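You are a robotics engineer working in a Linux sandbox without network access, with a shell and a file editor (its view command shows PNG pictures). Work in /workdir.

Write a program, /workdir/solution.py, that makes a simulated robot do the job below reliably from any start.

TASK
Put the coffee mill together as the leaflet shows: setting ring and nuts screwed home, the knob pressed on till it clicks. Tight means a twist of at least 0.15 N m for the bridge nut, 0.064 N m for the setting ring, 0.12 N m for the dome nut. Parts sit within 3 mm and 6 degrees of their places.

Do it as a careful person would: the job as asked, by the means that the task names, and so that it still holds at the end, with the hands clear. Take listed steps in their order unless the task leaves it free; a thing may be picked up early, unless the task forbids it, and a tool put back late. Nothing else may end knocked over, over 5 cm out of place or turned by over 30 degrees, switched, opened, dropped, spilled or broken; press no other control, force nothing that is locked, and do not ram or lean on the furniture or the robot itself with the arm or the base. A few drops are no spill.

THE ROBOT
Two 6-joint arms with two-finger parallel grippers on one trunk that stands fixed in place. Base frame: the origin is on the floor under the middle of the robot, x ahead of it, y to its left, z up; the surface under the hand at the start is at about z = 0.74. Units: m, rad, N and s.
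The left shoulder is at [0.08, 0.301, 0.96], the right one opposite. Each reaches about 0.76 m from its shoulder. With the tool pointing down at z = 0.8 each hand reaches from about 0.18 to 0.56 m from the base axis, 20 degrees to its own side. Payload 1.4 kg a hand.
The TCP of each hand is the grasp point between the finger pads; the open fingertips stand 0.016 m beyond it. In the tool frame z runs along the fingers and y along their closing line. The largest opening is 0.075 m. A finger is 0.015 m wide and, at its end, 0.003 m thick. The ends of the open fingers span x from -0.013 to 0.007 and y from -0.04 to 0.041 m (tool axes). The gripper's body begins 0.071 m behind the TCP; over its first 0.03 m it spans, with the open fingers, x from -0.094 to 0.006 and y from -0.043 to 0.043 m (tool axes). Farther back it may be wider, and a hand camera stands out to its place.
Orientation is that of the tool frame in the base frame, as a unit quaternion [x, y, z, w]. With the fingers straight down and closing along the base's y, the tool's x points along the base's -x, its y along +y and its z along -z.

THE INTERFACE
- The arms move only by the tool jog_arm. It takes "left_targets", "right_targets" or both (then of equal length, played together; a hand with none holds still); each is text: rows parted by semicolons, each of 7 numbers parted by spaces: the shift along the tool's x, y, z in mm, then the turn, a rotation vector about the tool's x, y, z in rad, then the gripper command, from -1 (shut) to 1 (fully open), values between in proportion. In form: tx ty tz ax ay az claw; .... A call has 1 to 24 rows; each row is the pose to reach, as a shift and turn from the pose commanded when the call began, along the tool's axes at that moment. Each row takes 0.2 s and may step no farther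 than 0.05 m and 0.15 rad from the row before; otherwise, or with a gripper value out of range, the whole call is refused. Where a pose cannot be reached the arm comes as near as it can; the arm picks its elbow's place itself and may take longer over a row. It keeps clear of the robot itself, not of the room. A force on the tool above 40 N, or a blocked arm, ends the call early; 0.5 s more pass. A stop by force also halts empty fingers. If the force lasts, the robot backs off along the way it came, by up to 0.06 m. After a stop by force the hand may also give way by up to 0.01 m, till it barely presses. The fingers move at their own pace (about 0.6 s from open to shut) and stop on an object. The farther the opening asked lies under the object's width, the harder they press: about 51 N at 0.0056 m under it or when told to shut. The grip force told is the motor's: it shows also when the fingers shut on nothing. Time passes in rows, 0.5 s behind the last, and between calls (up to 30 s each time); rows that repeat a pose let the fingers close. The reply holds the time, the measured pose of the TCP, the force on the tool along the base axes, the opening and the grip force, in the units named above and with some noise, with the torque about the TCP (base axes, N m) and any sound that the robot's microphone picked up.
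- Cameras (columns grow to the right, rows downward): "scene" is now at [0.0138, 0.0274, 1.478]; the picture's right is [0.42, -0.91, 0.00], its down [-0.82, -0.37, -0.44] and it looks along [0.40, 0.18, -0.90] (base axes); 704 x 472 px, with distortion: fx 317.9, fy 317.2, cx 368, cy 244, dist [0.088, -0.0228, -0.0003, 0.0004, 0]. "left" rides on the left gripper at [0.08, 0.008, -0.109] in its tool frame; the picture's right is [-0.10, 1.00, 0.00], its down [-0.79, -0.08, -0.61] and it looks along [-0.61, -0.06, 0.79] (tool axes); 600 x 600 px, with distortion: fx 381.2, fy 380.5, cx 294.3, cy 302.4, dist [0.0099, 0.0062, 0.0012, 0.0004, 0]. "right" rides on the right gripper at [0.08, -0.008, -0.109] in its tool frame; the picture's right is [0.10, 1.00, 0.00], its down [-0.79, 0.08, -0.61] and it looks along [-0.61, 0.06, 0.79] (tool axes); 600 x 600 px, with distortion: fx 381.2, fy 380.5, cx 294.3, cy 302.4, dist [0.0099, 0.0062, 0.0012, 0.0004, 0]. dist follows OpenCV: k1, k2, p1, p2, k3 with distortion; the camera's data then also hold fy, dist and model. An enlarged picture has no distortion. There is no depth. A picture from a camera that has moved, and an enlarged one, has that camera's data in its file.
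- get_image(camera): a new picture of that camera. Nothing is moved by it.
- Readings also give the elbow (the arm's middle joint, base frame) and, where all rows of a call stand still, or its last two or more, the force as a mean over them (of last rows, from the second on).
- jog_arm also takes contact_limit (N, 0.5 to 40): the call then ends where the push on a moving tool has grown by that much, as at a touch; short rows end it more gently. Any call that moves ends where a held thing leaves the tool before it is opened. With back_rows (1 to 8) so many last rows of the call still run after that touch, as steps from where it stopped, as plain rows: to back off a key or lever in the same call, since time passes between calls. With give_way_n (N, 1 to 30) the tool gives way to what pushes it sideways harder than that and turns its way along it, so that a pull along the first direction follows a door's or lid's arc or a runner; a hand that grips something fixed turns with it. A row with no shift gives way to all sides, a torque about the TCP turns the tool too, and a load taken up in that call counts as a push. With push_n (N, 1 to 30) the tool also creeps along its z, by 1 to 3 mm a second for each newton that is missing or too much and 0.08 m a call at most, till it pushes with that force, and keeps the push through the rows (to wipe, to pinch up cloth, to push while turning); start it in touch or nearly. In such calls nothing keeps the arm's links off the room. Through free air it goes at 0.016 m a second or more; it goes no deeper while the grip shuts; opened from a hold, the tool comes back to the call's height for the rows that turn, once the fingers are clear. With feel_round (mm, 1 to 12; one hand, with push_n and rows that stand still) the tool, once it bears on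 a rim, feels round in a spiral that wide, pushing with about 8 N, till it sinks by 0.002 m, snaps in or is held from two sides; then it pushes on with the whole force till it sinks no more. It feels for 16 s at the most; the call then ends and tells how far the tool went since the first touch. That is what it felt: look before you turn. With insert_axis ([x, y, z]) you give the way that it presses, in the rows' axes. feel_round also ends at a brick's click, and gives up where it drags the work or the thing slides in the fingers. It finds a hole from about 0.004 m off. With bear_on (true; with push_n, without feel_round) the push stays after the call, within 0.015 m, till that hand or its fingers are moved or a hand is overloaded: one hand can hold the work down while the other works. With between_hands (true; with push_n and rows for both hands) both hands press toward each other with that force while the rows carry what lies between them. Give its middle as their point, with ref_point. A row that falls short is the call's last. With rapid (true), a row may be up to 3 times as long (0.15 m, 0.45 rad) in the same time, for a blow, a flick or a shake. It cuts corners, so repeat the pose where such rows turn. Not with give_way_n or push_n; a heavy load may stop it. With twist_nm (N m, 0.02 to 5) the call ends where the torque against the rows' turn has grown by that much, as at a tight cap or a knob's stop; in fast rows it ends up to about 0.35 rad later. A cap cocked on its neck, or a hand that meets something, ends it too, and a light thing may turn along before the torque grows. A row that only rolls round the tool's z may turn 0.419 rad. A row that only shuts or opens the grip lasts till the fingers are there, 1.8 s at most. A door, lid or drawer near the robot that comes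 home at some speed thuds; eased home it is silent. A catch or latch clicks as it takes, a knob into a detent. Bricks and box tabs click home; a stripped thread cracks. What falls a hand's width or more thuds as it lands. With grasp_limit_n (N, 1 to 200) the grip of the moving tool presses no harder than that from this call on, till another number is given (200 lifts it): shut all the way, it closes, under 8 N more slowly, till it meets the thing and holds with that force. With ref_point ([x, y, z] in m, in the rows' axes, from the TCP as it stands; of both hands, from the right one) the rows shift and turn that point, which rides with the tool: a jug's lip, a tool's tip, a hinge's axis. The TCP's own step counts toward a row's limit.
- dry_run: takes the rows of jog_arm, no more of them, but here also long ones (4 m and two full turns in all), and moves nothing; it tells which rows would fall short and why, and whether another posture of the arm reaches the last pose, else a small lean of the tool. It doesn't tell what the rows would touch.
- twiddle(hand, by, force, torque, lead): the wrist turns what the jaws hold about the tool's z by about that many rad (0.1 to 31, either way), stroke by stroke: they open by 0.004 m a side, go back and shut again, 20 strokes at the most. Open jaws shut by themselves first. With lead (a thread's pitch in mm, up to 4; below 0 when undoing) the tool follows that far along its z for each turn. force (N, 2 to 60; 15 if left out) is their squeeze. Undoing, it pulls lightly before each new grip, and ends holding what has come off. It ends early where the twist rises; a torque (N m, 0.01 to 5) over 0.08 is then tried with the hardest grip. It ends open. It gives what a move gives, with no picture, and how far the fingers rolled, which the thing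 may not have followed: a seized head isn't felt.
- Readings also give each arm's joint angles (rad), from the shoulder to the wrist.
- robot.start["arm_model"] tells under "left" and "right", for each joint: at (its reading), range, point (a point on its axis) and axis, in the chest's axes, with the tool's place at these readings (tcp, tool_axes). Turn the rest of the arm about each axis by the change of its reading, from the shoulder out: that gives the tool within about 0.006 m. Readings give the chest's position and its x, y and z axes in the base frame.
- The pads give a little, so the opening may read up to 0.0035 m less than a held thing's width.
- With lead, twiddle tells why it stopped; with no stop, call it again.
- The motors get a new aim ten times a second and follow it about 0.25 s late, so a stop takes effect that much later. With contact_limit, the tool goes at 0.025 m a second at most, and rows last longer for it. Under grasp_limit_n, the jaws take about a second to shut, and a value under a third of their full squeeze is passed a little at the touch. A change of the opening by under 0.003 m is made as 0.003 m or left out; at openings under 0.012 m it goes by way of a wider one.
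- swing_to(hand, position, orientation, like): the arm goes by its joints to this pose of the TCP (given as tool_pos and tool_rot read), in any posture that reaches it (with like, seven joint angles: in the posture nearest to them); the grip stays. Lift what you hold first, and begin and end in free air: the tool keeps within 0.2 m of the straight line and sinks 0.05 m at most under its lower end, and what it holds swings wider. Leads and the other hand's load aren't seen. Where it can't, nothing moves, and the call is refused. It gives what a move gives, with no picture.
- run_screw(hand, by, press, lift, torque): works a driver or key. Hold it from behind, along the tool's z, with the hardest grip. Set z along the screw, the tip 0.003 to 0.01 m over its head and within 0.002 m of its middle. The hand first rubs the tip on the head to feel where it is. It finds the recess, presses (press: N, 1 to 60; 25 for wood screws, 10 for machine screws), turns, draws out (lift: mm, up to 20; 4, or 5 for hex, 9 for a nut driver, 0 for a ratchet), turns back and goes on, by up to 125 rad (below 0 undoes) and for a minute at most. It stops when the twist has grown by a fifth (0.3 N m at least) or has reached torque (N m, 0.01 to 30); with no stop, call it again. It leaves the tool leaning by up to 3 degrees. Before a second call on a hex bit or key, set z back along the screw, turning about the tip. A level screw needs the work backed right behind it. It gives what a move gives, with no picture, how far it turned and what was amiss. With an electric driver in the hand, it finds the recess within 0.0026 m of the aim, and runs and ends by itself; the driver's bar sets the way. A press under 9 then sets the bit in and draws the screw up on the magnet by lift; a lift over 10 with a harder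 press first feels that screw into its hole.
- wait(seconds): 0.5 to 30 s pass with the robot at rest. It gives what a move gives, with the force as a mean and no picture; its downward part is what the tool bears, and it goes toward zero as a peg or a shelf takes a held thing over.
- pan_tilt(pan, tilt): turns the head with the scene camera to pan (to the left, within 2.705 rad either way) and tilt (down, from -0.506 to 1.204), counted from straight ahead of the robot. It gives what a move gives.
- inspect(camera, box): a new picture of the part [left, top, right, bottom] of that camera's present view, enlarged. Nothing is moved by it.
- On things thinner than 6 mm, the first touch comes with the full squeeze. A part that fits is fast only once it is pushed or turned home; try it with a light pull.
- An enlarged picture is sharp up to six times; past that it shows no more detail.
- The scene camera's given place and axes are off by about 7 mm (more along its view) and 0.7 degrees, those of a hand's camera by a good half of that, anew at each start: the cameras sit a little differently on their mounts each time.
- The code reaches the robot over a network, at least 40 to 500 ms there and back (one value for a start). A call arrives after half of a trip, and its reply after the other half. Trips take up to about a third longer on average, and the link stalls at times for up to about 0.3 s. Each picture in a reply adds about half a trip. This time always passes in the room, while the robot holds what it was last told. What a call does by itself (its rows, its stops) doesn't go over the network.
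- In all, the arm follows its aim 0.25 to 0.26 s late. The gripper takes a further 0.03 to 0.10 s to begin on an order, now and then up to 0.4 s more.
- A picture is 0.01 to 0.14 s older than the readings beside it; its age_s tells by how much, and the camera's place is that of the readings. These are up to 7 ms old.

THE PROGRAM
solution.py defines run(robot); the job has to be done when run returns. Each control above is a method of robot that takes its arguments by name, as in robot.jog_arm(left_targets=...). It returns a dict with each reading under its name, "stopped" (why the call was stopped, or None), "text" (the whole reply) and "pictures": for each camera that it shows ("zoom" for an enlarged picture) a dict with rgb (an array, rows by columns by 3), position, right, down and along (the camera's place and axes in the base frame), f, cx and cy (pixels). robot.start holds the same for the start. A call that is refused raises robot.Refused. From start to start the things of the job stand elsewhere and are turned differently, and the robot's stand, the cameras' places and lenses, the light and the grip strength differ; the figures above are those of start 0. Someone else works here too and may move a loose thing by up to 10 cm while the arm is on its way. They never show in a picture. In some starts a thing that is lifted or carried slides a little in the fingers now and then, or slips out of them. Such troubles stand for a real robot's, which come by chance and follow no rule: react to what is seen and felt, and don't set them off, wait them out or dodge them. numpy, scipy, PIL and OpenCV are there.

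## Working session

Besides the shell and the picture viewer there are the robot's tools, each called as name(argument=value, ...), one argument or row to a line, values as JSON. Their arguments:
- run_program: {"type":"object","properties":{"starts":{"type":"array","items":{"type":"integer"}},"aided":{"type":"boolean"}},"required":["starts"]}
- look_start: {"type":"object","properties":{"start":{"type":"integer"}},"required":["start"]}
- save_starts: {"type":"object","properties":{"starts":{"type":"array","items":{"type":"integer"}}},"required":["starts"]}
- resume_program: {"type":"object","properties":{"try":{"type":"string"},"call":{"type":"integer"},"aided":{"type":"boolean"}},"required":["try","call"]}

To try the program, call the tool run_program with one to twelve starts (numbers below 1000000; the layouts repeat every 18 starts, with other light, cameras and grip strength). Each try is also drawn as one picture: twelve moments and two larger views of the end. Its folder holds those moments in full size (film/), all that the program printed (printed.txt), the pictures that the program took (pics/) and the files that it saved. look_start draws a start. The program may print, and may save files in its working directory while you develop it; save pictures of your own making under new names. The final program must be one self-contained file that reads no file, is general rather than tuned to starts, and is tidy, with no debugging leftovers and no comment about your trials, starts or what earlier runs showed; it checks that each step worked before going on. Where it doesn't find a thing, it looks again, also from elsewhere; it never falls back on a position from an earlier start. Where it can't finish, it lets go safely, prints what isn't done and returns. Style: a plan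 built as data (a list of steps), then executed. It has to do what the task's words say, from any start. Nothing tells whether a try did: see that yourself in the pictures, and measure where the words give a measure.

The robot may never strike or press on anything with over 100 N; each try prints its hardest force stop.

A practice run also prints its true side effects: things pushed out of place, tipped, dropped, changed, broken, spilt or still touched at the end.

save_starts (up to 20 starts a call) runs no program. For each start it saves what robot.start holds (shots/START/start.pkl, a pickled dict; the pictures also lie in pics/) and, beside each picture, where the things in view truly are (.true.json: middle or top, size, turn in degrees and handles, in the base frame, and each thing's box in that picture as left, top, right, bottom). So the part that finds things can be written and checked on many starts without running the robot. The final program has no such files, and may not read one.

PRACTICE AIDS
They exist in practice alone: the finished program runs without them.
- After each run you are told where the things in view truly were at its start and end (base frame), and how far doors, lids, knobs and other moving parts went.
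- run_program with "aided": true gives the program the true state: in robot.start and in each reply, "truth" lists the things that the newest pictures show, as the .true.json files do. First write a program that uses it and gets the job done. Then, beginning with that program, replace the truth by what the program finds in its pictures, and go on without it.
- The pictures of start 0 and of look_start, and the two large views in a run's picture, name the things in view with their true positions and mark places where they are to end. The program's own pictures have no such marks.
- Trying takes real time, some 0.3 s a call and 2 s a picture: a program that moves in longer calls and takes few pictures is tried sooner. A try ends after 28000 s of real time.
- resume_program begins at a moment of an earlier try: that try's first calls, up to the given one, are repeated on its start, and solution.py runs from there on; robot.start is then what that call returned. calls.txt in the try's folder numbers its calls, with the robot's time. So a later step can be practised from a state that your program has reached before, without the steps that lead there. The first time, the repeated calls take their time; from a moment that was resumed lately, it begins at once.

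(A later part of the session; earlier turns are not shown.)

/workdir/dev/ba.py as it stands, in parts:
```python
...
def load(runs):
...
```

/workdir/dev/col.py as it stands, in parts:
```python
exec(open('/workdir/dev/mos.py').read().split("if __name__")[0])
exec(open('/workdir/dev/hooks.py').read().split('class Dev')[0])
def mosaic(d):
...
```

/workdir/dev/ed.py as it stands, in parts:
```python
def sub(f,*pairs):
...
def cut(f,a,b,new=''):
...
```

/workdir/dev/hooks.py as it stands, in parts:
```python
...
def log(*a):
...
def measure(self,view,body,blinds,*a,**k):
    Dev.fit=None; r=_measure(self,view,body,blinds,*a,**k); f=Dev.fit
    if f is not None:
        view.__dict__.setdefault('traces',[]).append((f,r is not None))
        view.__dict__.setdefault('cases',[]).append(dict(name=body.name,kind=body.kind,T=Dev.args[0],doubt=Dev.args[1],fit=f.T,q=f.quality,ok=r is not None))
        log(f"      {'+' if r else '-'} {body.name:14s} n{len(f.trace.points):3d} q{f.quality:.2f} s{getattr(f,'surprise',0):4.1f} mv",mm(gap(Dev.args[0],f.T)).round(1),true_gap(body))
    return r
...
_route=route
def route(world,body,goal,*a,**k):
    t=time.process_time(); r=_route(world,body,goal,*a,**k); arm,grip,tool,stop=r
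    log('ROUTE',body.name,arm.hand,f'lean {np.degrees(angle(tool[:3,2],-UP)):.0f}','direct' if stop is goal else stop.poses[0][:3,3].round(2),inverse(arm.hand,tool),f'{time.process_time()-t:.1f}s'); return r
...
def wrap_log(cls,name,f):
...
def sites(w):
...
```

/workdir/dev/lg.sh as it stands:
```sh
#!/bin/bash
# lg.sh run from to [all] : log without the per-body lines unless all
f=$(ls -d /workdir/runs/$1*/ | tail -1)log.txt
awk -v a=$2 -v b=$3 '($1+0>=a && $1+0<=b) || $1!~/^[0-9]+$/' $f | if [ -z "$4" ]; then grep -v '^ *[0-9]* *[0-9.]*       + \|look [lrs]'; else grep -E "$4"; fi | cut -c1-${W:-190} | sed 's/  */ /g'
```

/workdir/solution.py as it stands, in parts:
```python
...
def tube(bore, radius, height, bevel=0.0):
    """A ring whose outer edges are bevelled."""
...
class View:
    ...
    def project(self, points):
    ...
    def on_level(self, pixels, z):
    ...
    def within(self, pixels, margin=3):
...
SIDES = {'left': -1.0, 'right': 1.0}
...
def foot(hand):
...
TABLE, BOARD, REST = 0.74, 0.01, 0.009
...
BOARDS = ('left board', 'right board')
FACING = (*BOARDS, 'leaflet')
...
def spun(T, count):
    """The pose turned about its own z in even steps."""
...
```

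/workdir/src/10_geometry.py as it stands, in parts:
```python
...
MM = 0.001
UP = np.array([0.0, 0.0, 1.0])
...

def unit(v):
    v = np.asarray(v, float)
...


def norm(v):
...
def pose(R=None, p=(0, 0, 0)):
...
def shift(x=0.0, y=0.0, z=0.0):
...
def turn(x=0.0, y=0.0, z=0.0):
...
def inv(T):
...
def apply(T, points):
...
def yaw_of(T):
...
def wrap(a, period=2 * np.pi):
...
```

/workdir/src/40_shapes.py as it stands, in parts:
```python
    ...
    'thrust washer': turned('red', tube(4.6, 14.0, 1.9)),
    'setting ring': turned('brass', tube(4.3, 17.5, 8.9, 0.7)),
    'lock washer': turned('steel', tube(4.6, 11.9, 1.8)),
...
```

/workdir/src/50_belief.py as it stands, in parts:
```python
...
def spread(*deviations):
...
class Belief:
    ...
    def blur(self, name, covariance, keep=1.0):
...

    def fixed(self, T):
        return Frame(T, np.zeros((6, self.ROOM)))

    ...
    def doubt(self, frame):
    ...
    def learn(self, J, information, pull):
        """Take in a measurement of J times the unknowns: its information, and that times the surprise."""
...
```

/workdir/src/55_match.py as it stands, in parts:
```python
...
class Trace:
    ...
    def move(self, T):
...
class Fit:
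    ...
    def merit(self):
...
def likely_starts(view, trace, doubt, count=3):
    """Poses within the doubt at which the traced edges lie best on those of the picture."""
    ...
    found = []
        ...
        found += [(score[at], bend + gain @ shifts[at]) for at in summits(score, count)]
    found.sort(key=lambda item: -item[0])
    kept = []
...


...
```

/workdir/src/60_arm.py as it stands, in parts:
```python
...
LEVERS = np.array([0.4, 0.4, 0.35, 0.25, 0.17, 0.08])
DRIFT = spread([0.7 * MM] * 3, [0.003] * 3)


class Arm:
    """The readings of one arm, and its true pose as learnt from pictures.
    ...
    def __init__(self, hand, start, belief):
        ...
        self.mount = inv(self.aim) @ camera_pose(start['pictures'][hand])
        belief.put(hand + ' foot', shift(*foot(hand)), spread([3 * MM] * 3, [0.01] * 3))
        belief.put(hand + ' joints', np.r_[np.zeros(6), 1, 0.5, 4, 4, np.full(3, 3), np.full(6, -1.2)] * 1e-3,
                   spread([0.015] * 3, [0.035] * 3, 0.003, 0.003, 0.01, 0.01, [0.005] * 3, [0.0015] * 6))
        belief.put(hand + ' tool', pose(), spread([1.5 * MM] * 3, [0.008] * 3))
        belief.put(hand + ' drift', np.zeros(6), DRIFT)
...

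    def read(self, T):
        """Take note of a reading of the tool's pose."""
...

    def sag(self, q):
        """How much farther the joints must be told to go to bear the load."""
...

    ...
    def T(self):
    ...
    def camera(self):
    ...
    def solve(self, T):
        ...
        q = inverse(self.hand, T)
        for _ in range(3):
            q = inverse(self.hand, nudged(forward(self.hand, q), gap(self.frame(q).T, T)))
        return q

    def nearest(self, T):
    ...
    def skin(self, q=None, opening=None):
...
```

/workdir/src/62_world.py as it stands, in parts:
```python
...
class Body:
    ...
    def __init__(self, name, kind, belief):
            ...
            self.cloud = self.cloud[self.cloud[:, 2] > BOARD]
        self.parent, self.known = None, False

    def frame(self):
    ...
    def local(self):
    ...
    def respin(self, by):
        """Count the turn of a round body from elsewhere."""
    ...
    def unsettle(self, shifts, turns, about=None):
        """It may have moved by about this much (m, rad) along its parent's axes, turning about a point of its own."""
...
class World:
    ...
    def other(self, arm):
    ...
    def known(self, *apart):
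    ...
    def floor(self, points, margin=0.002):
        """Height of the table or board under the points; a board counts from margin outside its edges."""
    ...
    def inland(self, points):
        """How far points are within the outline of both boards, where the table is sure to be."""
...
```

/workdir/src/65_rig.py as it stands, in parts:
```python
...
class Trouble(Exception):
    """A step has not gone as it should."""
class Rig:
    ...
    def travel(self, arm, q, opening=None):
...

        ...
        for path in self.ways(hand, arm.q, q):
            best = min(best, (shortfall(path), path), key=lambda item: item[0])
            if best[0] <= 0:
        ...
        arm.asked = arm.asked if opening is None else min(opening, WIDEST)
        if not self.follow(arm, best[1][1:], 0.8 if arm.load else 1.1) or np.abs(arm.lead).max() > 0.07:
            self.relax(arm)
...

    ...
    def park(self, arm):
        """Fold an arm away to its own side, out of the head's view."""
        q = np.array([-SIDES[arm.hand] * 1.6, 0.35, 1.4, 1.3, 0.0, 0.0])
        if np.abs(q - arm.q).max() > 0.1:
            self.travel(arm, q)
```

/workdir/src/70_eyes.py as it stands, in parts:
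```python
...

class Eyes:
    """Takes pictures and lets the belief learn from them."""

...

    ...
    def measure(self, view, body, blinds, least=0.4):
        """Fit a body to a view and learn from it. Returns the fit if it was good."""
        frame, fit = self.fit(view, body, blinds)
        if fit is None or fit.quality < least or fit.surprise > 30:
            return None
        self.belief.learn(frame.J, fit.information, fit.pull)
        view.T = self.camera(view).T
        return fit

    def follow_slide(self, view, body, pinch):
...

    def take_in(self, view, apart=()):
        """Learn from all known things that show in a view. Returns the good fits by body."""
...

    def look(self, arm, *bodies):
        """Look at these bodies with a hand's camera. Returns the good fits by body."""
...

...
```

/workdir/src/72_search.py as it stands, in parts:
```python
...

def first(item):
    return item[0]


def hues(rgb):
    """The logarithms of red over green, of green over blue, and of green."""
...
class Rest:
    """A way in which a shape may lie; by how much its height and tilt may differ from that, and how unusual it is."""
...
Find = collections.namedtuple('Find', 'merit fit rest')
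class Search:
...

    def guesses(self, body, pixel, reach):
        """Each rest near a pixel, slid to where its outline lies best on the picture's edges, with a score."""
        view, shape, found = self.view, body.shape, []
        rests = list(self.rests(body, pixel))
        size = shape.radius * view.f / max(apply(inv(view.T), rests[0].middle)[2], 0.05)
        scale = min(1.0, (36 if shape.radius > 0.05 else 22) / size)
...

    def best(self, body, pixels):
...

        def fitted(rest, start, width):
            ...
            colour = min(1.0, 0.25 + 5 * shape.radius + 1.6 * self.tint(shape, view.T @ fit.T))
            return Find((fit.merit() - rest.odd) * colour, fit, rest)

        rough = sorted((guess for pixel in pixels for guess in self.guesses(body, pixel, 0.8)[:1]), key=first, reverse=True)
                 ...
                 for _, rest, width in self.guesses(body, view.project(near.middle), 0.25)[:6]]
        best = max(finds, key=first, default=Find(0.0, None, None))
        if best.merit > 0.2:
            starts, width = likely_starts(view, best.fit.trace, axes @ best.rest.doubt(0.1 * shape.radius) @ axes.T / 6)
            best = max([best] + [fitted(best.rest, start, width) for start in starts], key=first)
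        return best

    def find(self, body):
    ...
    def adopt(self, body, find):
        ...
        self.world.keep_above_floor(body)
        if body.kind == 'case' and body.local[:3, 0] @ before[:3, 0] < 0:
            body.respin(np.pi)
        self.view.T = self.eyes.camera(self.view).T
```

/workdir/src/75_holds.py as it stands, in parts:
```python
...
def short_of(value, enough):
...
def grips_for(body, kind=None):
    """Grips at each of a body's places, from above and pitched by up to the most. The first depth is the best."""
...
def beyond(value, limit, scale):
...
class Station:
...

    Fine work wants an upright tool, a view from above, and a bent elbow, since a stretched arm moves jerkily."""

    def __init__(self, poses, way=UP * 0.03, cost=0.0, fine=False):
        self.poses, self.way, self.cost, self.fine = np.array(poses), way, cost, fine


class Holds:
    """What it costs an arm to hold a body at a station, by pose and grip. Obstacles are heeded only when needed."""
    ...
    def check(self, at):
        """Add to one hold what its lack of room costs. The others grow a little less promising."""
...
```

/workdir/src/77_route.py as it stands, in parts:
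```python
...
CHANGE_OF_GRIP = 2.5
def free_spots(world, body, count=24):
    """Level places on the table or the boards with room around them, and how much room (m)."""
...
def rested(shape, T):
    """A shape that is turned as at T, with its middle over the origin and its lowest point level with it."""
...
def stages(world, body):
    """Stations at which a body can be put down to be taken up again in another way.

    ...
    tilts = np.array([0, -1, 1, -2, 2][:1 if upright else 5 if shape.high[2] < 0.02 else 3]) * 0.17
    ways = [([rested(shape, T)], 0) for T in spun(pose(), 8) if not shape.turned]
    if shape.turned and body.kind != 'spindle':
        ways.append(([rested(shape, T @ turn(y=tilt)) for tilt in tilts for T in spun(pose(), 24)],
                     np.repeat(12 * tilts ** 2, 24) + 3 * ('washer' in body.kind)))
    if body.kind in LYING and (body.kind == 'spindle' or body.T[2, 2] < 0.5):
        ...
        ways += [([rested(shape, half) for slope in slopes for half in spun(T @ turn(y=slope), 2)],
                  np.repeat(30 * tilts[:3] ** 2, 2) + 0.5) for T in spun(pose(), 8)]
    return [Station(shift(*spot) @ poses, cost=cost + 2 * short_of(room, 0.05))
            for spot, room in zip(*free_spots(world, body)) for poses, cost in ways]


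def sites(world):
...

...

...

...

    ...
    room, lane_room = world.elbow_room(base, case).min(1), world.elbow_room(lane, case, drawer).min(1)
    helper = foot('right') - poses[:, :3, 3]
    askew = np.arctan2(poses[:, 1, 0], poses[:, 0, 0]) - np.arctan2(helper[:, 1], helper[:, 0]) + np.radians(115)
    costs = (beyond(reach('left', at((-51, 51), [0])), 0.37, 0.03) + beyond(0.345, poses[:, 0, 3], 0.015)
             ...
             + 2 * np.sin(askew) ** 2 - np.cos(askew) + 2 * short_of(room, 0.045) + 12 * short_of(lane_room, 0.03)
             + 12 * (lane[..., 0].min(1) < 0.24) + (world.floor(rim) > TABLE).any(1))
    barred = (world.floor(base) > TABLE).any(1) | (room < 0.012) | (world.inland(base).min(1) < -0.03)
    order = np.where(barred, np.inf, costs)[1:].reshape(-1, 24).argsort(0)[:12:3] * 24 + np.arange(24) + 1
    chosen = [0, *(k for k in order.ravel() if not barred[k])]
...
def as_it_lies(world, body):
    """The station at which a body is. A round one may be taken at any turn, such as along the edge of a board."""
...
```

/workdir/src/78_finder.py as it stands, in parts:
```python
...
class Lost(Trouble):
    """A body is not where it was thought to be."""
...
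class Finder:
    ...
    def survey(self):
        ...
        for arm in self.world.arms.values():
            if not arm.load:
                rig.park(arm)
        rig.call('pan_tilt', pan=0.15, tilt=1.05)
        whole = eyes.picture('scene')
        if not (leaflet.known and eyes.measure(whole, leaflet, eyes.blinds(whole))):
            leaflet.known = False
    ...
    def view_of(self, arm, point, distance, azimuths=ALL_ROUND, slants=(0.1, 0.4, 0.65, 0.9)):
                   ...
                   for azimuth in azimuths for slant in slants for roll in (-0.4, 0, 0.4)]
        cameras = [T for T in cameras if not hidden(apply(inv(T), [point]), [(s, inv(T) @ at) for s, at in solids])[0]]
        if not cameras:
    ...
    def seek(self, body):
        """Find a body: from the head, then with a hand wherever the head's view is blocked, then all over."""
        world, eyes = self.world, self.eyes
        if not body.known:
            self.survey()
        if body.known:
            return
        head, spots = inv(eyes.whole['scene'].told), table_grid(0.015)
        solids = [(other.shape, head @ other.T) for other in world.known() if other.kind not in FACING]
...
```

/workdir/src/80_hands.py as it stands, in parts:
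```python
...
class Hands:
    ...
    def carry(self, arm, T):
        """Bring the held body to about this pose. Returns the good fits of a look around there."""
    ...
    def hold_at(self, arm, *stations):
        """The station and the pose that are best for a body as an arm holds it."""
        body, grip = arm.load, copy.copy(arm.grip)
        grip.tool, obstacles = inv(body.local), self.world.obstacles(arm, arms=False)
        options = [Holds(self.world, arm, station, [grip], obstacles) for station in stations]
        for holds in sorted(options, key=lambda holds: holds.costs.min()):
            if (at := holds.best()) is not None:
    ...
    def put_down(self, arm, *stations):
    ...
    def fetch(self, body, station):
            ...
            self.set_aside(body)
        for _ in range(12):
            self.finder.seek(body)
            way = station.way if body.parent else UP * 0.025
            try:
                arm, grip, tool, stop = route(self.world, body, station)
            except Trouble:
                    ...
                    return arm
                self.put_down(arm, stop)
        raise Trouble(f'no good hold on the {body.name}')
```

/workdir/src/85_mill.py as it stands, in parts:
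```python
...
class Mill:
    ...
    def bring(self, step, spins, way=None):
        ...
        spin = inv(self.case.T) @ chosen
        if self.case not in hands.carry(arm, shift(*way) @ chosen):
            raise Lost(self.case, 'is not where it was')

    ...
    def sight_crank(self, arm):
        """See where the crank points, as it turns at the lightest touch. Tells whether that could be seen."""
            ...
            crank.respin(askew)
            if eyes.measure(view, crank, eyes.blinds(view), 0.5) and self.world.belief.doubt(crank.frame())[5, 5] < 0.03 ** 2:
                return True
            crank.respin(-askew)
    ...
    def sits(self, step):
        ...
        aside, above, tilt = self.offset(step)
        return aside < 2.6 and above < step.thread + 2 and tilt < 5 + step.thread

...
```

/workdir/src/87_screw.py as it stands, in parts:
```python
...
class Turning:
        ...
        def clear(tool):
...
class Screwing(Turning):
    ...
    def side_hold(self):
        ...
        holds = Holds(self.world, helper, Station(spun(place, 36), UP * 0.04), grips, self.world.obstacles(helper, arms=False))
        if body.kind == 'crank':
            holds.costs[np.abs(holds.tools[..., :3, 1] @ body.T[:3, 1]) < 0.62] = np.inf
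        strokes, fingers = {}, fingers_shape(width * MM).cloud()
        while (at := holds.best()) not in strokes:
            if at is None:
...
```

```bash
cd /workdir && W=150 dev/lg.sh 035_start144 346 385 'look|[+-] (bush|drawer|right b|case)|FOUND|CONF|took' | head -36; W=150 dev/lg.sh 035_start136 937 937 '.' | head -12;  W=150 dev/lg.sh 035_start135 382 387 '.' | head -16
```

```text
 346 495.2 look left f747
 346 495.2 + case n 46 q0.81 s 4.1 mv [-1.4 -0.5 -0.4 0.1 -0. -0.1] err -14.6 -0.5 1.4 tilt 0.3/0 yaw -0.2
 346 495.2 + right board n 81 q0.72 s 1.4 mv [-0. 0.2 -0.1 -0. -0.1 -0.1] err -15.4 -0.4 -0.2 tilt 0.4/0 yaw 0.0
 351 516.8 look left f381
 351 516.8 - bush n191 q0.70 s38.3 mv [-5.6 1.1 -1.7 -0.3 1.4 -3.7] err -14.2 -1.6 -1.0 tilt 0.6/0
 351 516.8 - drawer n 76 q0.57 s38.5 mv [-4.8 2.5 3.1 -0.3 0.1 0.3] err -15.0 -1.6 -0.3 tilt 0.2/0 yaw -0.4
 351 516.8 - right board n159 q0.59 s35.2 mv [-5.6 0.9 -0. 0. 0.2 0.1] 
 352 516.8 look left f1142
 352 516.8 - bush n189 q0.75 s40.5 mv [-5.6 1. -1.2 -0.2 1.8 -3.5] err -14.2 -1.6 -1.0 tilt 0.6/0
 352 516.8 FOUND bush 0.71 [0.54 0.05 0.75] err -9 -2 -0 tilt 0/0
 352 516.8 CONFIRM bush True err -9 -2 -0 tilt 0/0
 354 519.5 look left f1142
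 354 519.5 + bush n189 q0.74 s12.6 mv [-2.3 -0.8 0.3 -0.4 0.1 -0.2] err -7.6 -2.7 -0.6 tilt 0.3/0
 356 521.0 look left f1142
 356 521.0 + bush n186 q0.74 s 0.6 mv [-0. -0.3 -0.1 -0.3 0.1 0.2] err -7.6 -2.8 -0.6 tilt 0.4/0
 359 523.7 look left f1142
 359 523.7 + bush n186 q0.75 s 1.4 mv [-0.3 -0.1 -2.3 0.2 0.3 -0.2] err -7.6 -3.1 -0.4 tilt 0.4/0
 367 532.2 took bush 0.0195 40.4 [-1. 0. -1. -0. -0.2 -0. ]
 369 534.0 look left f1142
 369 534.0 + bush n148 q0.74 s 5.0 mv [-0.3 -1.4 0. -1.5 0. 0. ] err -6.8 -2.6 -0.5 tilt 1.9/1
 373 546.2 look left f384
 373 546.2 + case n 38 q0.88 s 5.3 mv [-1.6 1.9 0.7 -0.1 -0.2 -0.1] err -14.6 -0.5 1.3 tilt 0.3/0 yaw -0.2
 373 546.2 + bush n161 q0.62 s 0.2 mv [-0. 0.1 -0.4 -0.1 0.2 0.1] err -14.0 -0.9 -0.0 tilt 0.7/1
 373 546.2 + right board n240 q0.60 s 0.5 mv [-0.1 -0.1 -0.2 0. 0. -0. ] err -15.4 -0.3 -0.2 tilt 0.4/0 yaw 0.0
 375 548.4 look left f762
 375 548.4 + case n 37 q0.90 s 1.2 mv [-0.3 0.2 0. 0.1 0.2 0. ] err -14.6 -0.4 1.3 tilt 0.3/0 yaw -0.2
 375 548.4 + bush n152 q0.60 s 0.4 mv [-0. 0. 1.2 -0.7 -0. -0. ] err -14.1 -1.3 -0.2 tilt 0.7/1
 381 553.6 look left f762
 381 553.6 + case n 38 q0.87 s 1.0 mv [-0.8 -0.4 0.4 0. -0.1 -0.1] err -14.6 -0.5 1.3 tilt 0.3/0 yaw -0.2
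 381 553.6 + bush n153 q0.60 s 0.1 mv [-0. 0. 0.6 -0.3 -0.1 -0. ] err -14.2 -0.7 -0.2 tilt 0.4/1
 937 1300.5 look left f381
 937 1300.5 + case n 35 q0.70 s12.8 mv [-1.7 3.4 -0.3 -0.3 -0.1 0.2] err 1.5 -1.5 1.0 tilt 0.3/0 yaw -0.3
 937 1300.5 - lock washer n154 q0.27 s 6.8 mv [-0.6 1.3 0.5 0. 0.1 -0. ] err -0.6 -2.4 0.2 tilt 0.1/0
 937 1300.5 - dome nut n103 q0.27 s 0.1 mv [ 0.1 0. 0.1 -0.1 -1.1 1.9] err 0.3 -1.9 0.6 tilt 2.9/0
 937 1300.5 - crank n205 q0.74 s56.0 mv [-3.8 3.3 1.3 -0.2 -0.5 -1.1] err -0.9 -1.7 0.3 tilt 0.6/0 yaw -0.1
 937 1300.5 - right board n177 q0.52 s31.0 mv [-1.2 3. -0.4 0.1 -0.3 -0.8] err -1.1 -2.4 -0.9 tilt 0.2/0 yaw -0.0
 382 477.2 look right f381
 382 477.2 - setting ring n218 q0.15 s 1.9 mv [-0.1 -7. -2.4 0.8 -1.4 1. ] err 2.1 -1.3 0.2 tilt 0.1/0
 382 477.2 - bush n176 q0.11 s 0.4 mv [-1.3 3.1 -0.4 -0.6 -1.4 -0.4] err 2.3 -1.6 -0.7 tilt 0.0/0
 382 477.2 + right board n178 q0.63 s12.8 mv [ -2.6 -13. -6.4 1.4 -0. -0.3] err -0.7 -2.7 -0.3 tilt 0.1/0 yaw -0.0
 383 477.2 look right f1144
 383 477.2 - bush n175 q0.10 s 1.4 mv [ 0.5 0.3 -0.3 0.9 2.1 -1. ] err -1.0 -2.9 -0.7 tilt 0.0/0
 383 477.2 ? bush m0.66 q0.67 [ 0.64 -0.33 0.75] 0.2s
 383 477.2 FOUND bush 0.66 [ 0.64 -0.33 0.75] err 0 -23 -1 tilt 0/0
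 383 477.2 CONFIRM bush False err 0 -23 -1 tilt 0/0
 383 477.2 ROUTE bush right lean 30 [0.42 0. 0.74] [-0.06 1.09 1.09 0.43 -0.03 -0.05] 2.4s
 386 482.3 look right f381
 386 482.3 - setting ring n218 q0.18 s 3.7 mv [-2.4 -2.2 3.3 -0.1 -0.3 -0.1] err -0.9 -2.4 0.0 tilt 0.1/0
 386 482.3 + bush n173 q0.64 s 0.8 mv [-0.9 -0.5 -0.9 -0.7 0.5 -0.7] err -0.3 -23.1 -0.5 tilt 0.4/0
 386 482.3 + right board n171 q0.48 s 2.4 mv [-0.7 -0.9 -0.2 -0. 0.1 -0.1] err -1.2 -2.3 -0.5 tilt 0.1/0 yaw -0.1
 387 482.3 look right f1143
 387 482.3 + bush n173 q0.69 s 4.3 mv [-0.1 1.5 -6. -0.1 -1.2 -0.1] err -1.7 -22.6 -0.1 tilt 0.6/0
```

```bash
cd /workdir && for a in "138 1450" "144 1248" "140 1191" "136 1125" "142 1101" "141 1006"; do set -- $a; W=150 dev/lg.sh 035_start$1 $2 $2 ' crank' | head -1; done;  W=150 dev/lg.sh 035_start142 1102 1125 ' crank|STEADY' | head; grep -h "CRANK" runs/035*/log.txt | awk '{print $4,$7,$8,$10,$12}' | tr '\n' ';' | cut -c1-1200; python3 dev/mont.py 3 450 runs/035_start142/ov/1101.jpg $(ls runs/035_start142/ov/11[01]*.jpg | sed -n '2p;4p')
```

```text
1450 2164.1 - crank n211 q0.61 s48.7 mv [ 0.1 0.4 0.9 -2. -0.2 0.8] err 2.1 2.0 0.3 tilt 0.8/3 yaw -0.4
1248 1903.4 - crank n196 q0.61 s41.6 mv [ 0.4 -0.4 1.7 -1.1 -0.8 0.5] err -9.1 1.0 0.2 tilt 2.0/3 yaw 0.6
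1191 1850.8 - crank n153 q0.63 s36.8 mv [ 0.2 -0.8 0.5 -0.9 0.1 -0.4] err -3.1 -0.7 0.2 tilt 1.6/3 yaw 0.2
1125 1527.2 - crank n159 q0.46 s 9.6 mv [ 0. -0.4 0.6 -0.5 -0.1 -0.1] err 1.1 -2.0 0.4 tilt 1.9/3 yaw 0.1
1101 1861.0 - crank n166 q0.38 s 8.7 mv [ 0.2 0.4 -0. 0.3 0.7 0.4] err -4.8 3.9 0.1 tilt 1.0/3 yaw -0.9
1006 1483.2 - crank n204 q0.47 s21.1 mv [ 0.5 -0.2 1. -0.6 -1.4 0.4] err -5.6 4.7 0.7 tilt 1.9/3 yaw -0.2
1103 1863.6 + crank n186 q0.45 s13.5 mv [ 0.4 0.8 -0.6 0.4 0.5 0.3] err -4.6 4.0 0.5 tilt 0.8/3 yaw -0.6
1106 1867.2 + crank n185 q0.44 s 1.7 mv [ 0.5 -0.6 0.7 0.2 0.5 0.1] err -4.5 4.0 0.4 tilt 0.7/3 yaw -0.4
1109 1870.8 + crank n187 q0.50 s 0.9 mv [ 0.4 -0.2 0.1 0.3 0.3 0.1] err -4.4 4.0 0.5 tilt 0.7/3 yaw -0.2
1113 1877.2 STEADY -1.3210240163178208 2.7789759836821792 [ 0.5 0.28 2.46 -0.79 -1.02 -0.39] lean 77.38064636412172 0.0122 6.286535332
1117 1888.0 + crank n181 q0.66 s 0.5 mv [ 0.2 -0.2 0.2 -0.2 -0.3 0.2] err -4.7 4.0 0.6 tilt 0.7/3 yaw 0.3
1119 1891.1 + crank n185 q0.55 s 2.8 mv [ 0.3 -0.1 -0. -0.1 0.2 -0.1] err -4.9 3.9 0.6 tilt 0.7/3 yaw 0.1
1125 1906.8 - crank n185 q0.35 s 0.3 mv [ 0. -0.1 0. -0. -0. 0. ] err -2.7 3.9 1.6 tilt 0.7/3 yaw 2.2
False -2 0 2/3 0;True -3 -0 0/0 -0;True -3 -0 0/0 -0;True -2 -0 0/0 0;True -3 -0 0/1 -1;True -2 -0 0/0 -0;True 2 0 2/3 1;True 3 -0 0/0 -0;True 3 -0 0/0 0;True 2 -1 0/0 1;True 2 -0 0/0 1;True 2 -0 0/0 1;False 2 0 1/3 -0;False -1 0 2/3 0;True -1 -1 0/0 -0;True -1 -1 0/0 -0;True -1 -1 0/0 0;True -1 -1 0/0 -0;True -1 -1 0/0 -0;False 5 1 2/3 -0;True 6 0 0/0 0;True 5 -0 0/0 1;True 5 -0 0/0 0;True 5 0 0/0 0;True 5 0 0/0 1;False 4 0 1/3 -1;True 3 -0 0/0 -0;True 3 -0 0/0 0;True 3 -0 0/0 0;True 3 -0 0/0 0;True 3 -0 0/0 1;True 4 -0 0/0 1;True 1 -1 3/3 1;True 1 0 0/0 1;True 1 -0 0/0 2;True 2 -0 0/0 1;True 1 1 0/1 -0;True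 2 0 0/0 1;False 1 0 2/3 1;True 1 -0 0/0 0;True 1 -1 0/0 1;True 1 -1 0/0 1;True 1 -1 0/0 0;True 1 -1 0/0 1;
```

View /tmp/m.png

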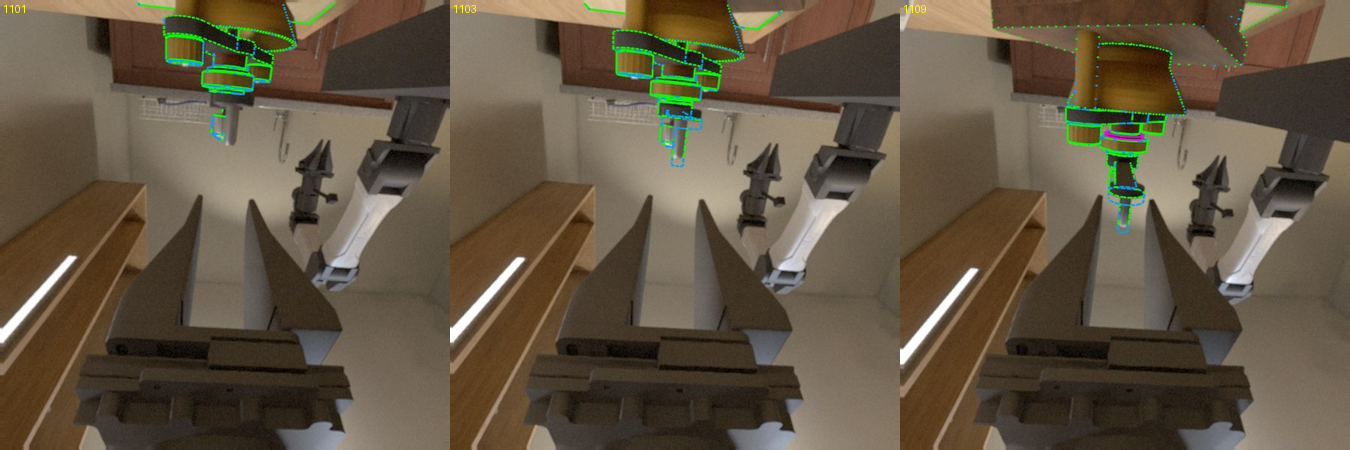

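```bash
cd /workdir && cat > /tmp/e.py <<'E'
exec(open('/workdir/dev/ed.py').read())
# --- belief state, arm loosening, re-localising
sub('50_belief.py',"""    def fixed(self, T):""",'''    def state(self):
        return dict(self.values), self.P.copy()

    def restore(self, state):
        self.values, self.P = dict(state[0]), state[1].copy()

    def fixed(self, T):''')
sub('60_arm.py',"""DRIFT = spread([0.7 * MM] * 3, [0.003] * 3)
""","""# How far the readings may be off at the arm's foot, in its joints (see Arm.frame), and from move to move.
FOOT_DOUBT = spread([3 * MM] * 3, [0.01] * 3)
JOINT_DOUBT = spread([0.018] * 3, [0.035] * 3, 0.003, 0.003, 0.01, 0.01, [0.005] * 3, [0.0015] * 6)
DRIFT = spread([0.7 * MM] * 3, [0.003] * 3)
""",
"shift(*foot(hand)), spread([3 * MM] * 3, [0.01] * 3))","shift(*foot(hand)), FOOT_DOUBT)",
"""* 1e-3,
                   spread([0.015] * 3, [0.035] * 3, 0.003, 0.003, 0.01, 0.01, [0.005] * 3, [0.0015] * 6))""","* 1e-3, JOINT_DOUBT)",
"""    def sag(self, q):""",'''    def unlearn(self):
        """What was learnt of the arm in other postures may not hold in this one."""
        self.belief.blur(self.hand + ' foot', FOOT_DOUBT / 3)
        self.belief.blur(self.hand + ' joints', JOINT_DOUBT / 3)

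    def sag(self, q):''')
cut('70_eyes.py',"    def take_in(self, view, apart=()):","    def look(self, arm, *bodies):",'''    def measure_all(self, view, bodies, blinds):
        """Measure the bodies in turn. Returns how well those on the table fit, and the good fits by body."""
        fits = {body: self.measure(view, body, blinds) for body in bodies}
        tried = [fit for body, fit in fits.items() if fit is not None and not isinstance(body.parent, Arm)]
        weights = [min(len(fit.trace.points), 100) + 1 for fit in tried]
        score = np.average([fit.quality * bool(fit) for fit in tried], weights=weights) if len(tried) > 1 else 1.0
        return score, {body: fit for body, fit in fits.items() if fit}

    def take_in(self, view, apart=()):
        """Learn from all known things that show in a view. Returns the good fits by body.

        Where a hand's wide view shows little as expected, its arm or the mill may be farther off than was thought."""
        blinds, case, sizes = self.blinds(view), self.world['case'], {}
        for body in self.world.known(self.world['leaflet'], *apart):
            pixels = view.project(apply(body.T, body.shape.skin[0]))
            pixels = pixels[view.within(pixels)]
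            if len(pixels) > (8 if body.kind in BOARDS else 60):
                sizes[body] = body.kind not in BOARDS, np.ptp(pixels, axis=0).sum() * len(pixels)
        shown, before = sorted(sizes, key=sizes.get, reverse=True), self.belief.state()
        score, fits = self.measure_all(view, shown, blinds)
        if score > 0.44 or view.camera == 'scene' or view.f > 1.2 * self.whole[view.camera].f:
            return fits
        best = max(score + 0.12, 0.42), fits, self.belief.state()
        guesses = [(self.world.arms[view.camera].unlearn, body) for body in shown if not isinstance(body.parent, Arm)][:4]
        guesses += [(lambda: case.unsettle((12 * MM, 12 * MM, 0), (0, 0, 0.08)), case)] * (case in shown and not case.parent)
        for loosen, anchor in guesses:
            self.belief.restore(before)
            loosen()
            trial = self.measure_all(view, sorted(shown, key=lambda body: body is not anchor), blinds)
            best = max(best, (*trial, self.belief.state()), key=first)
        self.belief.restore(best[2])
        view.T = self.camera(view).T
        return best[1]

''')
sub('70_eyes.py','''        """Fit a body to a view and learn from it. Returns the fit if it was good."""
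        frame, fit = self.fit(view, body, blinds)
        if fit is None or fit.quality < least or fit.surprise > 30:
            return None
        self.belief.learn(frame.J, fit.information, fit.pull)
        view.T = self.camera(view).T
        return fit
''','''        """Fit a body to a view, and learn from that if the fit is good. Returns the fit and whether it was."""
        frame, fit = self.fit(view, body, blinds)
        good = bool(fit) and fit.quality >= least and fit.surprise < 30
        if good:
            self.belief.learn(frame.J, fit.information, fit.pull)
            view.T = self.camera(view).T
        return Sighting(fit, good)
''',
"""class Eyes:""","""Sighting = collections.namedtuple('Sighting', 'fit good')


class Eyes:""",
"""        fits = {body: self.measure(view, body, blinds) for body in bodies}
        tried = [fit for body, fit in fits.items() if fit is not None and not isinstance(body.parent, Arm)]
        weights = [min(len(fit.trace.points), 100) + 1 for fit in tried]
        score = np.average([fit.quality * bool(fit) for fit in tried], weights=weights) if len(tried) > 1 else 1.0
        return score, {body: fit for body, fit in fits.items() if fit}
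""","""        seen = {body: self.measure(view, body, blinds) for body in bodies}
        tried = [each for body, each in seen.items() if each.fit and not isinstance(body.parent, Arm)]
        weights = [min(len(fit.trace.points), 100) + 1 for fit, _ in tried]
        score = np.average([fit.quality * good for fit, good in tried], weights=weights) if len(tried) > 1 else 1.0
        return score, {body: fit for body, (fit, good) in seen.items() if good}
""")
sub('78_finder.py',"eyes.measure(whole, leaflet, eyes.blinds(whole))):","eyes.measure(whole, leaflet, eyes.blinds(whole)).good):",
"""            if not arm.load:
                rig.park(arm)
""","""            rig.park(arm)
""",
"[(s, inv(T) @ at) for s, at in solids])[0]]","[(s, inv(T) @ at) for s, at in solids], 0.02)[0]]")
sub('85_mill.py',"""            if eyes.measure(view, crank, eyes.blinds(view), 0.5) and self.world.belief.doubt(crank.frame())[5, 5] < 0.03 ** 2:
""","""            seen = eyes.measure(view, crank, eyes.blinds(view), 0.5).good
            if seen and self.world.belief.doubt(crank.frame())[5, 5] < 0.03 ** 2:
""",
"""        if self.case not in hands.carry(arm, shift(*way) @ chosen):
""","""        if not any(self.case in (seen, seen.parent) for seen in hands.carry(arm, shift(*way) @ chosen)):
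            self.rig.park(arm)
""",
"""        return aside < 2.6 and above < step.thread + 2 and tilt < 5 + step.thread""",
"""        play = np.clip((step.mouths[-1] - step.seat - step.thread) / 2, 2, 5) if step.thread else 2
        return aside < 2.6 and above < step.thread + play and tilt < 5 + step.thread""",
"""        for _ in range(3):
            poses, costs = sites(self.world)
            if costs[0] < costs.min() + 1.2:
""","""        for bother in (1.2, 3, 6):
            poses, costs = sites(self.world)
            if costs[0] < costs.min() + bother:
""")
# first() is needed earlier now
sub('72_search.py',"""def first(item):
    return item[0]


""","")
sub('10_geometry.py',"def unit(v):","""def first(item):
    return item[0]


def unit(v):""")
sub('55_match.py',"found.sort(key=lambda item: -item[0])","found.sort(key=first, reverse=True)")
sub('65_rig.py',"key=lambda item: item[0])","key=first)",
'''        """Fold an arm away to its own side, out of the head's view."""
        q = np.array([-SIDES[arm.hand] * 1.6, 0.35, 1.4, 1.3, 0.0, 0.0])
''','''        """Fold an arm away to its own side, out of the head's view. What it holds stays over the table."""
        q = np.array([-SIDES[arm.hand] * 1.6, 0.35, 1.4, 1.3, 0.0, 0.0])
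        if arm.load:
            x, y, _ = self.world[arm.hand + ' board'].T[:3, 3] - foot(arm.hand)
            q = np.array([np.arctan2(y, x), 0.55, 1.25, 1.25, 0.0, arm.q[5]])
''',
"np.abs(arm.lead).max() > 0.07","np.abs(arm.lead).max() > 0.07")
# --- search
sub('72_search.py',"""        if body.kind == 'case' and body.local[:3, 0] @ before[:3, 0] < 0:
            body.respin(np.pi)
""","""        if body.kind == 'case':
            askew = yaw_of(inv(body.local) @ before)
            covered = any(other.parent is body for other in self.world.known())
            body.respin(askew - wrap(askew, np.pi / 2 if covered else np.pi))
""",
'''    def guesses(self, body, pixel, reach):
        """Each rest near a pixel, slid to where its outline lies best on the picture's edges, with a score."""
        view, shape, found = self.view, body.shape, []
        rests = list(self.rests(body, pixel))
''','''    def guesses(self, body, pixel, reach, rests=None):
        """Each rest near a pixel, slid to where its outline lies best on the picture's edges, with a score."""
        view, shape, found = self.view, body.shape, []
        rests = rests or list(self.rests(body, pixel))
''',
"""        best = max(finds, key=first, default=Find(0.0, None, None))
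        if best.merit > 0.2:
            starts, width = likely_starts(view, best.fit.trace, axes @ best.rest.doubt(0.1 * shape.radius) @ axes.T / 6)
            best = max([best] + [fitted(best.rest, start, width) for start in starts], key=first)
        return best
""","""        best = refined(finds)
        if 0.2 < best.merit < 0.5 and body.kind not in (*FACING, 'case'):
            pixel = view.pixels(apply(best.fit.T, shape.centre))
            propped = self.guesses(body, pixel, 0.25, self.propped(best.rest, pixel))[:4]
            best = max(best, refined([fitted(rest, inv(view.T) @ rest.T, width) for _, rest, width in propped]), key=first)
        return best
""",
"""            return Find((fit.merit() - rest.odd) * colour, fit, rest)
""","""            refuted = sum(norm(rest.middle - spot) < 0.02 for spot in body.missed_at[-4:])
            return Find((fit.merit() - rest.odd) * colour - 0.1 * bool(refuted and self.palette), fit, rest)

        def refined(finds):
            best = max(finds, key=first, default=Find(0.0, None, None))
            if best.merit < 0.2:
                return best
            starts, width = likely_starts(view, best.fit.trace, axes @ best.rest.doubt(0.1 * shape.radius) @ axes.T / 6)
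            return max([best] + [fitted(best.rest, start, width) for start in starts], key=first)
""",
"""            refuted = sum(norm(rest.middle - spot) < 0.02 for spot in body.missed_at[-4:])
            return Find((fit.merit() - rest.odd) * colour - 0.1 * bool(refuted and self.palette), fit, rest)
""","""            refuted = any(norm(rest.middle - spot) < 0.02 for spot in body.missed_at)
            return Find((fit.merit() - rest.odd) * colour - 0.08 * refuted, fit, rest)
""",
'''    def guesses(self''','''    def propped(self, rest, pixel):
        """The ways in which a rest may be tipped by something under one side."""
        radius = rest.shape.radius
        middle, most = self.view.on_level(pixel, rest.middle[2] + 0.005), min(0.02 / radius, 0.5)
        return [Rest(rest.shape, middle, turn(*way * most * share, spin) @ rest.turn, 0.005, 0.1, rest.odd + 0.05)
                for way in circle(1, 8) for share in (0.5, 1) for spin in (-0.08, 0, 0.08)]

    def guesses(self''')
sub('62_world.py',"""        self.parent, self.known = None, False
""","""        self.parent, self.known, self.missed_at = None, False, []
""")
sub('78_finder.py',"""        if not body.known:
            raise Lost(body, 'is not where it was')
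""","""        if not body.known:
            body.missed_at.append(apply(before, body.shape.centre))
            raise Lost(body, 'is not where it was')
        body.missed_at.clear()
""")
sub('40_shapes.py',"tube(4.3, 17.5, 8.9, 0.7)","tube(4.3, 17.75, 8.9, 0.7)")
# --- route
sub('75_holds.py','''    Fine work wants an upright tool, a view from above, and a bent elbow, since a stretched arm moves jerkily."""

    def __init__(self, poses, way=UP * 0.03, cost=0.0, fine=False):
        self.poses, self.way, self.cost, self.fine = np.array(poses), way, cost, fine
''','''    Fine work wants an upright tool, a view from above, and a bent elbow, since a stretched arm moves jerkily.
    Where only so many of the first poses are stable, a body that is let go in another drops into one of those."""

    def __init__(self, poses, way=UP * 0.03, cost=0.0, fine=False, stable=None):
        self.poses, self.way, self.cost, self.fine, self.stable = np.array(poses), way, cost, fine, stable
''')
sub('77_route.py',"ways = [([rested(shape, T)], 0) for","ways = [([rested(shape, T)], 0, 1) for",
"+ 3 * ('washer' in body.kind)))","+ 3 * ('washer' in body.kind), 24))",
"2) + 0.5) for T in spun(pose(), 8)]","2) + 0.5, 2) for T in spun(pose(), 8)]",
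"""cost=cost + 2 * short_of(room, 0.05))
            for spot, room in zip(*free_spots(world, body)) for poses, cost in ways]""",
"""cost=cost + 2 * short_of(room, 0.05), stable=stable)
            for spot, room in zip(*free_spots(world, body)) for poses, cost, stable in ways]""",
"""             + 12 * (lane[..., 0].min(1) < 0.24) + (world.floor(rim) > TABLE).any(1))
    barred = (world.floor(base) > TABLE).any(1) | (room < 0.012) | (world.inland(base).min(1) < -0.03)
""","""             + beyond(-world.inland(lane).min(1), 0.03, 0.035) + beyond(overhang, 0.03, 0.025)
             + (world.floor(rim) > TABLE).any(1))
    barred = (world.floor(base) > TABLE).any(1) | (room < 0.012) | (overhang > 0.055)
""",
"""    helper = foot('right') - poses[:, :3, 3]
""","""    helper, overhang = foot('right') - poses[:, :3, 3], -world.inland(base).min(1)
""")
s=open('/workdir/src/77_route.py').read()
s=s[:s.index("def route(world")]+'''def route(world, body, goal, change=CHANGE_OF_GRIP):
    """The first leg of the cheapest way to the goal: the arm, its grip, the tool's pose, and where to put the body."""
    grips, arms = grips_for(body), list(world.arms.values())
    obstacles = world.obstacles(arms[0], body, arms=False)

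    def holds(station):
        return [Holds(world, arm, station, grips, obstacles) for arm in arms]

    def cheapest(stops):
        while True:
            takes = np.array([[each.costs[:each.station.stable].min(0) for each in stop] for stop in stops])
            cost, path = shortest(takes, np.array([[each.costs.min(0) for each in stop] for stop in stops]), change)
            unchecked = []
            for k, (stop, (arm, grip)) in enumerate(path):
                each = stops[stop][arm]
                at = each.costs[:None if k % 2 else each.station.stable, grip].argmin(), grip
                unchecked += [(each, at)] * (not each.checked[at])
            if np.isinf(cost) or not unchecked:
                return cost, path
            for each, at in unchecked:
                if not each.checked[at]:
                    each.check(at)

    stops = [holds(as_it_lies(world, body)), holds(goal)]
    cost, path = cheapest(stops)
    if cost > change + 1 and body.kind != 'case':
        stops += [holds(stage) for stage in stages(world, body)]
        cost, path = cheapest(stops)
    if np.isinf(cost):
        raise Trouble(f'no way to bring the {body.name} to its place')
    (_, (arm, grip)), (stop, _) = path[:2]
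    taking = stops[0][arm]
    return arms[arm], grips[grip], taking.tools[taking.costs[:, grip].argmin(), grip], stops[stop][arm].station


def shortest(takes, puts, change):
    """The cheapest chain of holds from stop 0 to stop 1, given the costs of taking and putting by stop, arm and grip."""
    grips, takes, puts = takes.shape[2], takes.reshape(len(takes), -1), puts.reshape(len(puts), -1)
    held, trails = takes[0], [[(0, k)] for k in range(takes.shape[1])]
    best = np.inf, []
    for _ in range(4 if len(puts) > 2 else 1):
        k = (held + puts[1]).argmin()
        best = min(best, (held[k] + puts[1, k], trails[k] + [(1, k)]), key=first)
        if len(puts) > 2:
            put = held + puts[2:]
            by = put.argmin(1)
            taken = put.min(1)[:, None] + change + takes[2:]
            held = taken.min(0)
            trails = [trails[by[m]] + [(m + 2, by[m]), (m + 2, k)] for k, m in enumerate(taken.argmin(0))]
    return best[0], [(stop, divmod(k, grips)) for stop, k in best[1]]
'''
open('/workdir/src/77_route.py','w').write(s)
sub('80_hands.py',"""        for _ in range(12):
            self.finder.seek(body)""","""        changes = 0
        for _ in range(12):
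            self.finder.seek(body)""",
"route(self.world, body, station)","route(self.world, body, station, CHANGE_OF_GRIP * (1 + changes ** 2))",
"""                self.put_down(arm, stop)
""","""                self.put_down(arm, stop)
                changes += 1
""",
'''        """The station and the pose that are best for a body as an arm holds it."""
        body, grip = arm.load, copy.copy(arm.grip)
        grip.tool, obstacles = inv(body.local), self.world.obstacles(arm, arms=False)
        options = [Holds(self.world, arm, station, [grip], obstacles) for station in stations]
''','''        """The station and the pose that are best for a body as an arm holds it. The fingers may have to stop a little short."""
        grips, obstacles = [copy.copy(arm.grip) for _ in range(3)], self.world.obstacles(arm, arms=False)
        for short, grip in enumerate(grips):
            grip.tool, grip.cost = inv(arm.load.local) @ shift(z=-1.5 * short * MM), 2 * short
        options = [Holds(self.world, arm, station, grips, obstacles) for station in stations]
''')
sub('87_screw.py',"""        if body.kind == 'crank':
            self.mill.sight_crank(helper)
""","""        if body.kind == 'crank':
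            body.unsettle(0, 0.04, np.zeros(3))
            self.mill.sight_crank(helper)
""")
sub('dev/hooks.py',"append((f,r is not None))","append((f,r.good))","ok=r is not None))","ok=r.good))","{'+' if r else '-'}","{'+' if r.good else '-'}")
open('/workdir/dev/hooks.py','a').write("""wrap_log(Eyes,'measure_all',lambda s,r,view,bodies,b: (r[0]<=.44 or hasattr(view,'low')) and view.f<450 and view.camera!='scene' and (setattr(view,'low',1),log('RELOC',round(r[0],2),bodies[0].name)))
""")
E
python3 /tmp/e.py && rm -f dev/DRY && python3 dev/build.py dev/hooks.py dev/main.py && python3 -m pyflakes solution.py 2>&1 | head; grep -n "first" src/*.py | grep -v "key=first\|self.first" | cut -c1-150; (timeout 560 dev/mk.sh 13 12 9 10 6 8 > /tmp/mk.txt 2>&1); cat /tmp/mk.txt
```

```text
python3.13: No module named pyflakes
src/10_geometry.py:8:def first(item):
src/50_belief.py:47:            first = max((s.stop for s in self.slots.values()), default=0)
src/50_belief.py:48:            self.slots[name] = slice(first, first + len(covariance))
src/55_match.py:123:    """By how much the edges that only the first of two poses has are seen better than those that only the second has."""
src/65_rig.py:54:        for first in range(1, len(rows), 24):
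src/65_rig.py:55:            chunk = rows[first:first + 24]
src/65_rig.py:88:        """Turn the joints by a little, first taking up their friction."""
src/75_holds.py:24:    """Grips at each of a body's places, from above and pitched by up to the most. The first depth is the best."""
src/75_holds.py:74:    Where only so many of the first poses are stable, a body that is let go in another drops into one of those."""
src/77_route.py:47:    """Poses in which the case can stand, the present one first, and how awkward each makes the work.
src/77_route.py:86:    """The first leg of the cheapest way to the goal: the arm, its grip, the tool's pose, and where to put the body."""
src/85_mill.py:7:    The part goes down along its guide, past the mouths (where it first meets something narrow) to its seat, and is
src/85_mill.py:8:    let go drop above that. A threaded part stops at first by thread short of its seat, and takes torque (N m).
src/85_mill.py:140:        A round one that sticks after the first of them is left to find its seat by itself."""
L12 | case R10 >10e1.4 @0.33,0.06,105 c3.8 | drawer L8 >0e1.3 L10 **the case is not where it was** | burr L29 >30e1.2 R10 **the case is not where it was** | spindl L0 **the case is not where it was** | funnel L22 **the case is not where it was** | bridge L0 **the case is not where it was** | bush R20 **the case is not where it was** | nut1 L0 **the case is not where it was** | nut2 L0 **the case is not where it was** | thrust R21 **the case is not where it was** | settin R20 **the case is not where it was** | lock R10 **the case is not where it was** | crank R0 **the case is not where it was** | dome R20 **the case is not where it was** | knob R18 >50e2.2 R20 **the case is not where it was** 66s
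L13 | case L10 >10e1.3 @0.39,0.13,0 c6.4 | drawer L42 >40e2.2 R10 **the case is not where it was** | burr L39 >40e1.8 L0 **the case is not where it was** | spindl **unknown** | funnel L31 **the case is not where it was** | bridge L10 **the case is not where it was** | bush R41 >40e2.2 L0 **the case is not where it was** | nut1 L0 **the case is not where it was** | nut2 L18 **the case is not where it was** | thrust R31 **the case is not where it was** | settin R30 >30e2.0 L0 **the case is not where it was** | lock R0 >0e1.5 L0 **the case is not where it was** | crank R1 >0e1.5 L10 **the case is not where it was** | dome R28 >41e2.0 L31 **the case is not where it was** | knob L47 **the case is not where it was** 115s
L9 | case L0 >0e1.8 @0.34,0.10,105 c0.9 | drawer L6 **the case is not where it was** | burr L21 **the case is not where it was** | spindl L10 **the case is not where it was** | funnel L10 **the case is not where it was** | bridge L0 **the case is not where it was** | bush R30 **the case is not where it was** | nut1 L0 **the case is not where it was** | nut2 L0 **the case is not where it was** | thrust R20 **the case is not where it was** | settin R30 >30e1.9 L0 **the case is not where it was** | lock R19 **the case is not where it was** | crank R0 >0e2.0 L0 **the case is not where it was** | dome R20 **the case is not where it was** | knob R37 >40e2.3 L0 **the case is not where it was** 63s
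L10 | case L20 >20e2.1 @0.36,0.14,120 c-0.3 | drawer L10 **the case is not where it was** | burr L20 **the case is not where it was** | spindl L0 **the case is not where it was** | funnel L31 **the case is not where it was** | bridge L0 **the case is not where it was** | bush R30 >30e2.3 L0 **the case is not where it was** | nut1 L0 **the case is not where it was** | nut2 L0 **the case is not where it was** | thrust R29 **the case is not where it was** | settin L30 **the case is not where it was** | lock L22 **the case is not where it was** | crank R0 >0e1.9 L0 **the case is not where it was** | dome L0 **the case is not where it was** | knob R39 >40e2.5 L0 **the case is not where it was** 62s
L6 | case L0 >0e1.8 @0.34,0.13,120 c-0.9 | drawer L1 **the case is not where it was** | burr L10 **the case is not where it was** | spindl L3 >3e1.5 L7 >7e1.5 L47 **the case is not where it was** | funnel L14 **the case is not where it was** | bridge L1 **the case is not where it was** | bush L20 **the case is not where it was** | nut1 L0 **the case is not where it was** | nut2 L20 **the case is not where it was** | thrust R30 **the case is not where it was** | settin R30 **the case is not where it was** | lock L11 **the case is not where it was** | crank L20 **the case is not where it was** | dome R30 **the case is not where it was** | knob R37 >40e1.8 L10 **the case is not where it was** 75s
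L8 | case R20 >20e1.5 @0.35,0.08,-90 c3.4 | drawer froml:38/0.0 fromr:0/None tol:37/None tor:37/None spots8 **NOWAY** | burr L2 **the case is not where it was** | spindl L46 **the case is not where it was** | funnel L29 **the case is not where it was** | bridge L0 **the case is not where it was** | bush R19 **the case is not where it was** | nut1 L1 **the case is not where it was** | nut2 L0 **the case is not where it was** | thrust R20 **the case is not where it was** | settin R21 **the case is not where it was** | lock R18 **the case is not where it was** | crank R20 **the case is not where it was** | dome R35 >40e2.1 R10 **the case is not where it was** | knob R47 **the case is not where it was** 86s
```

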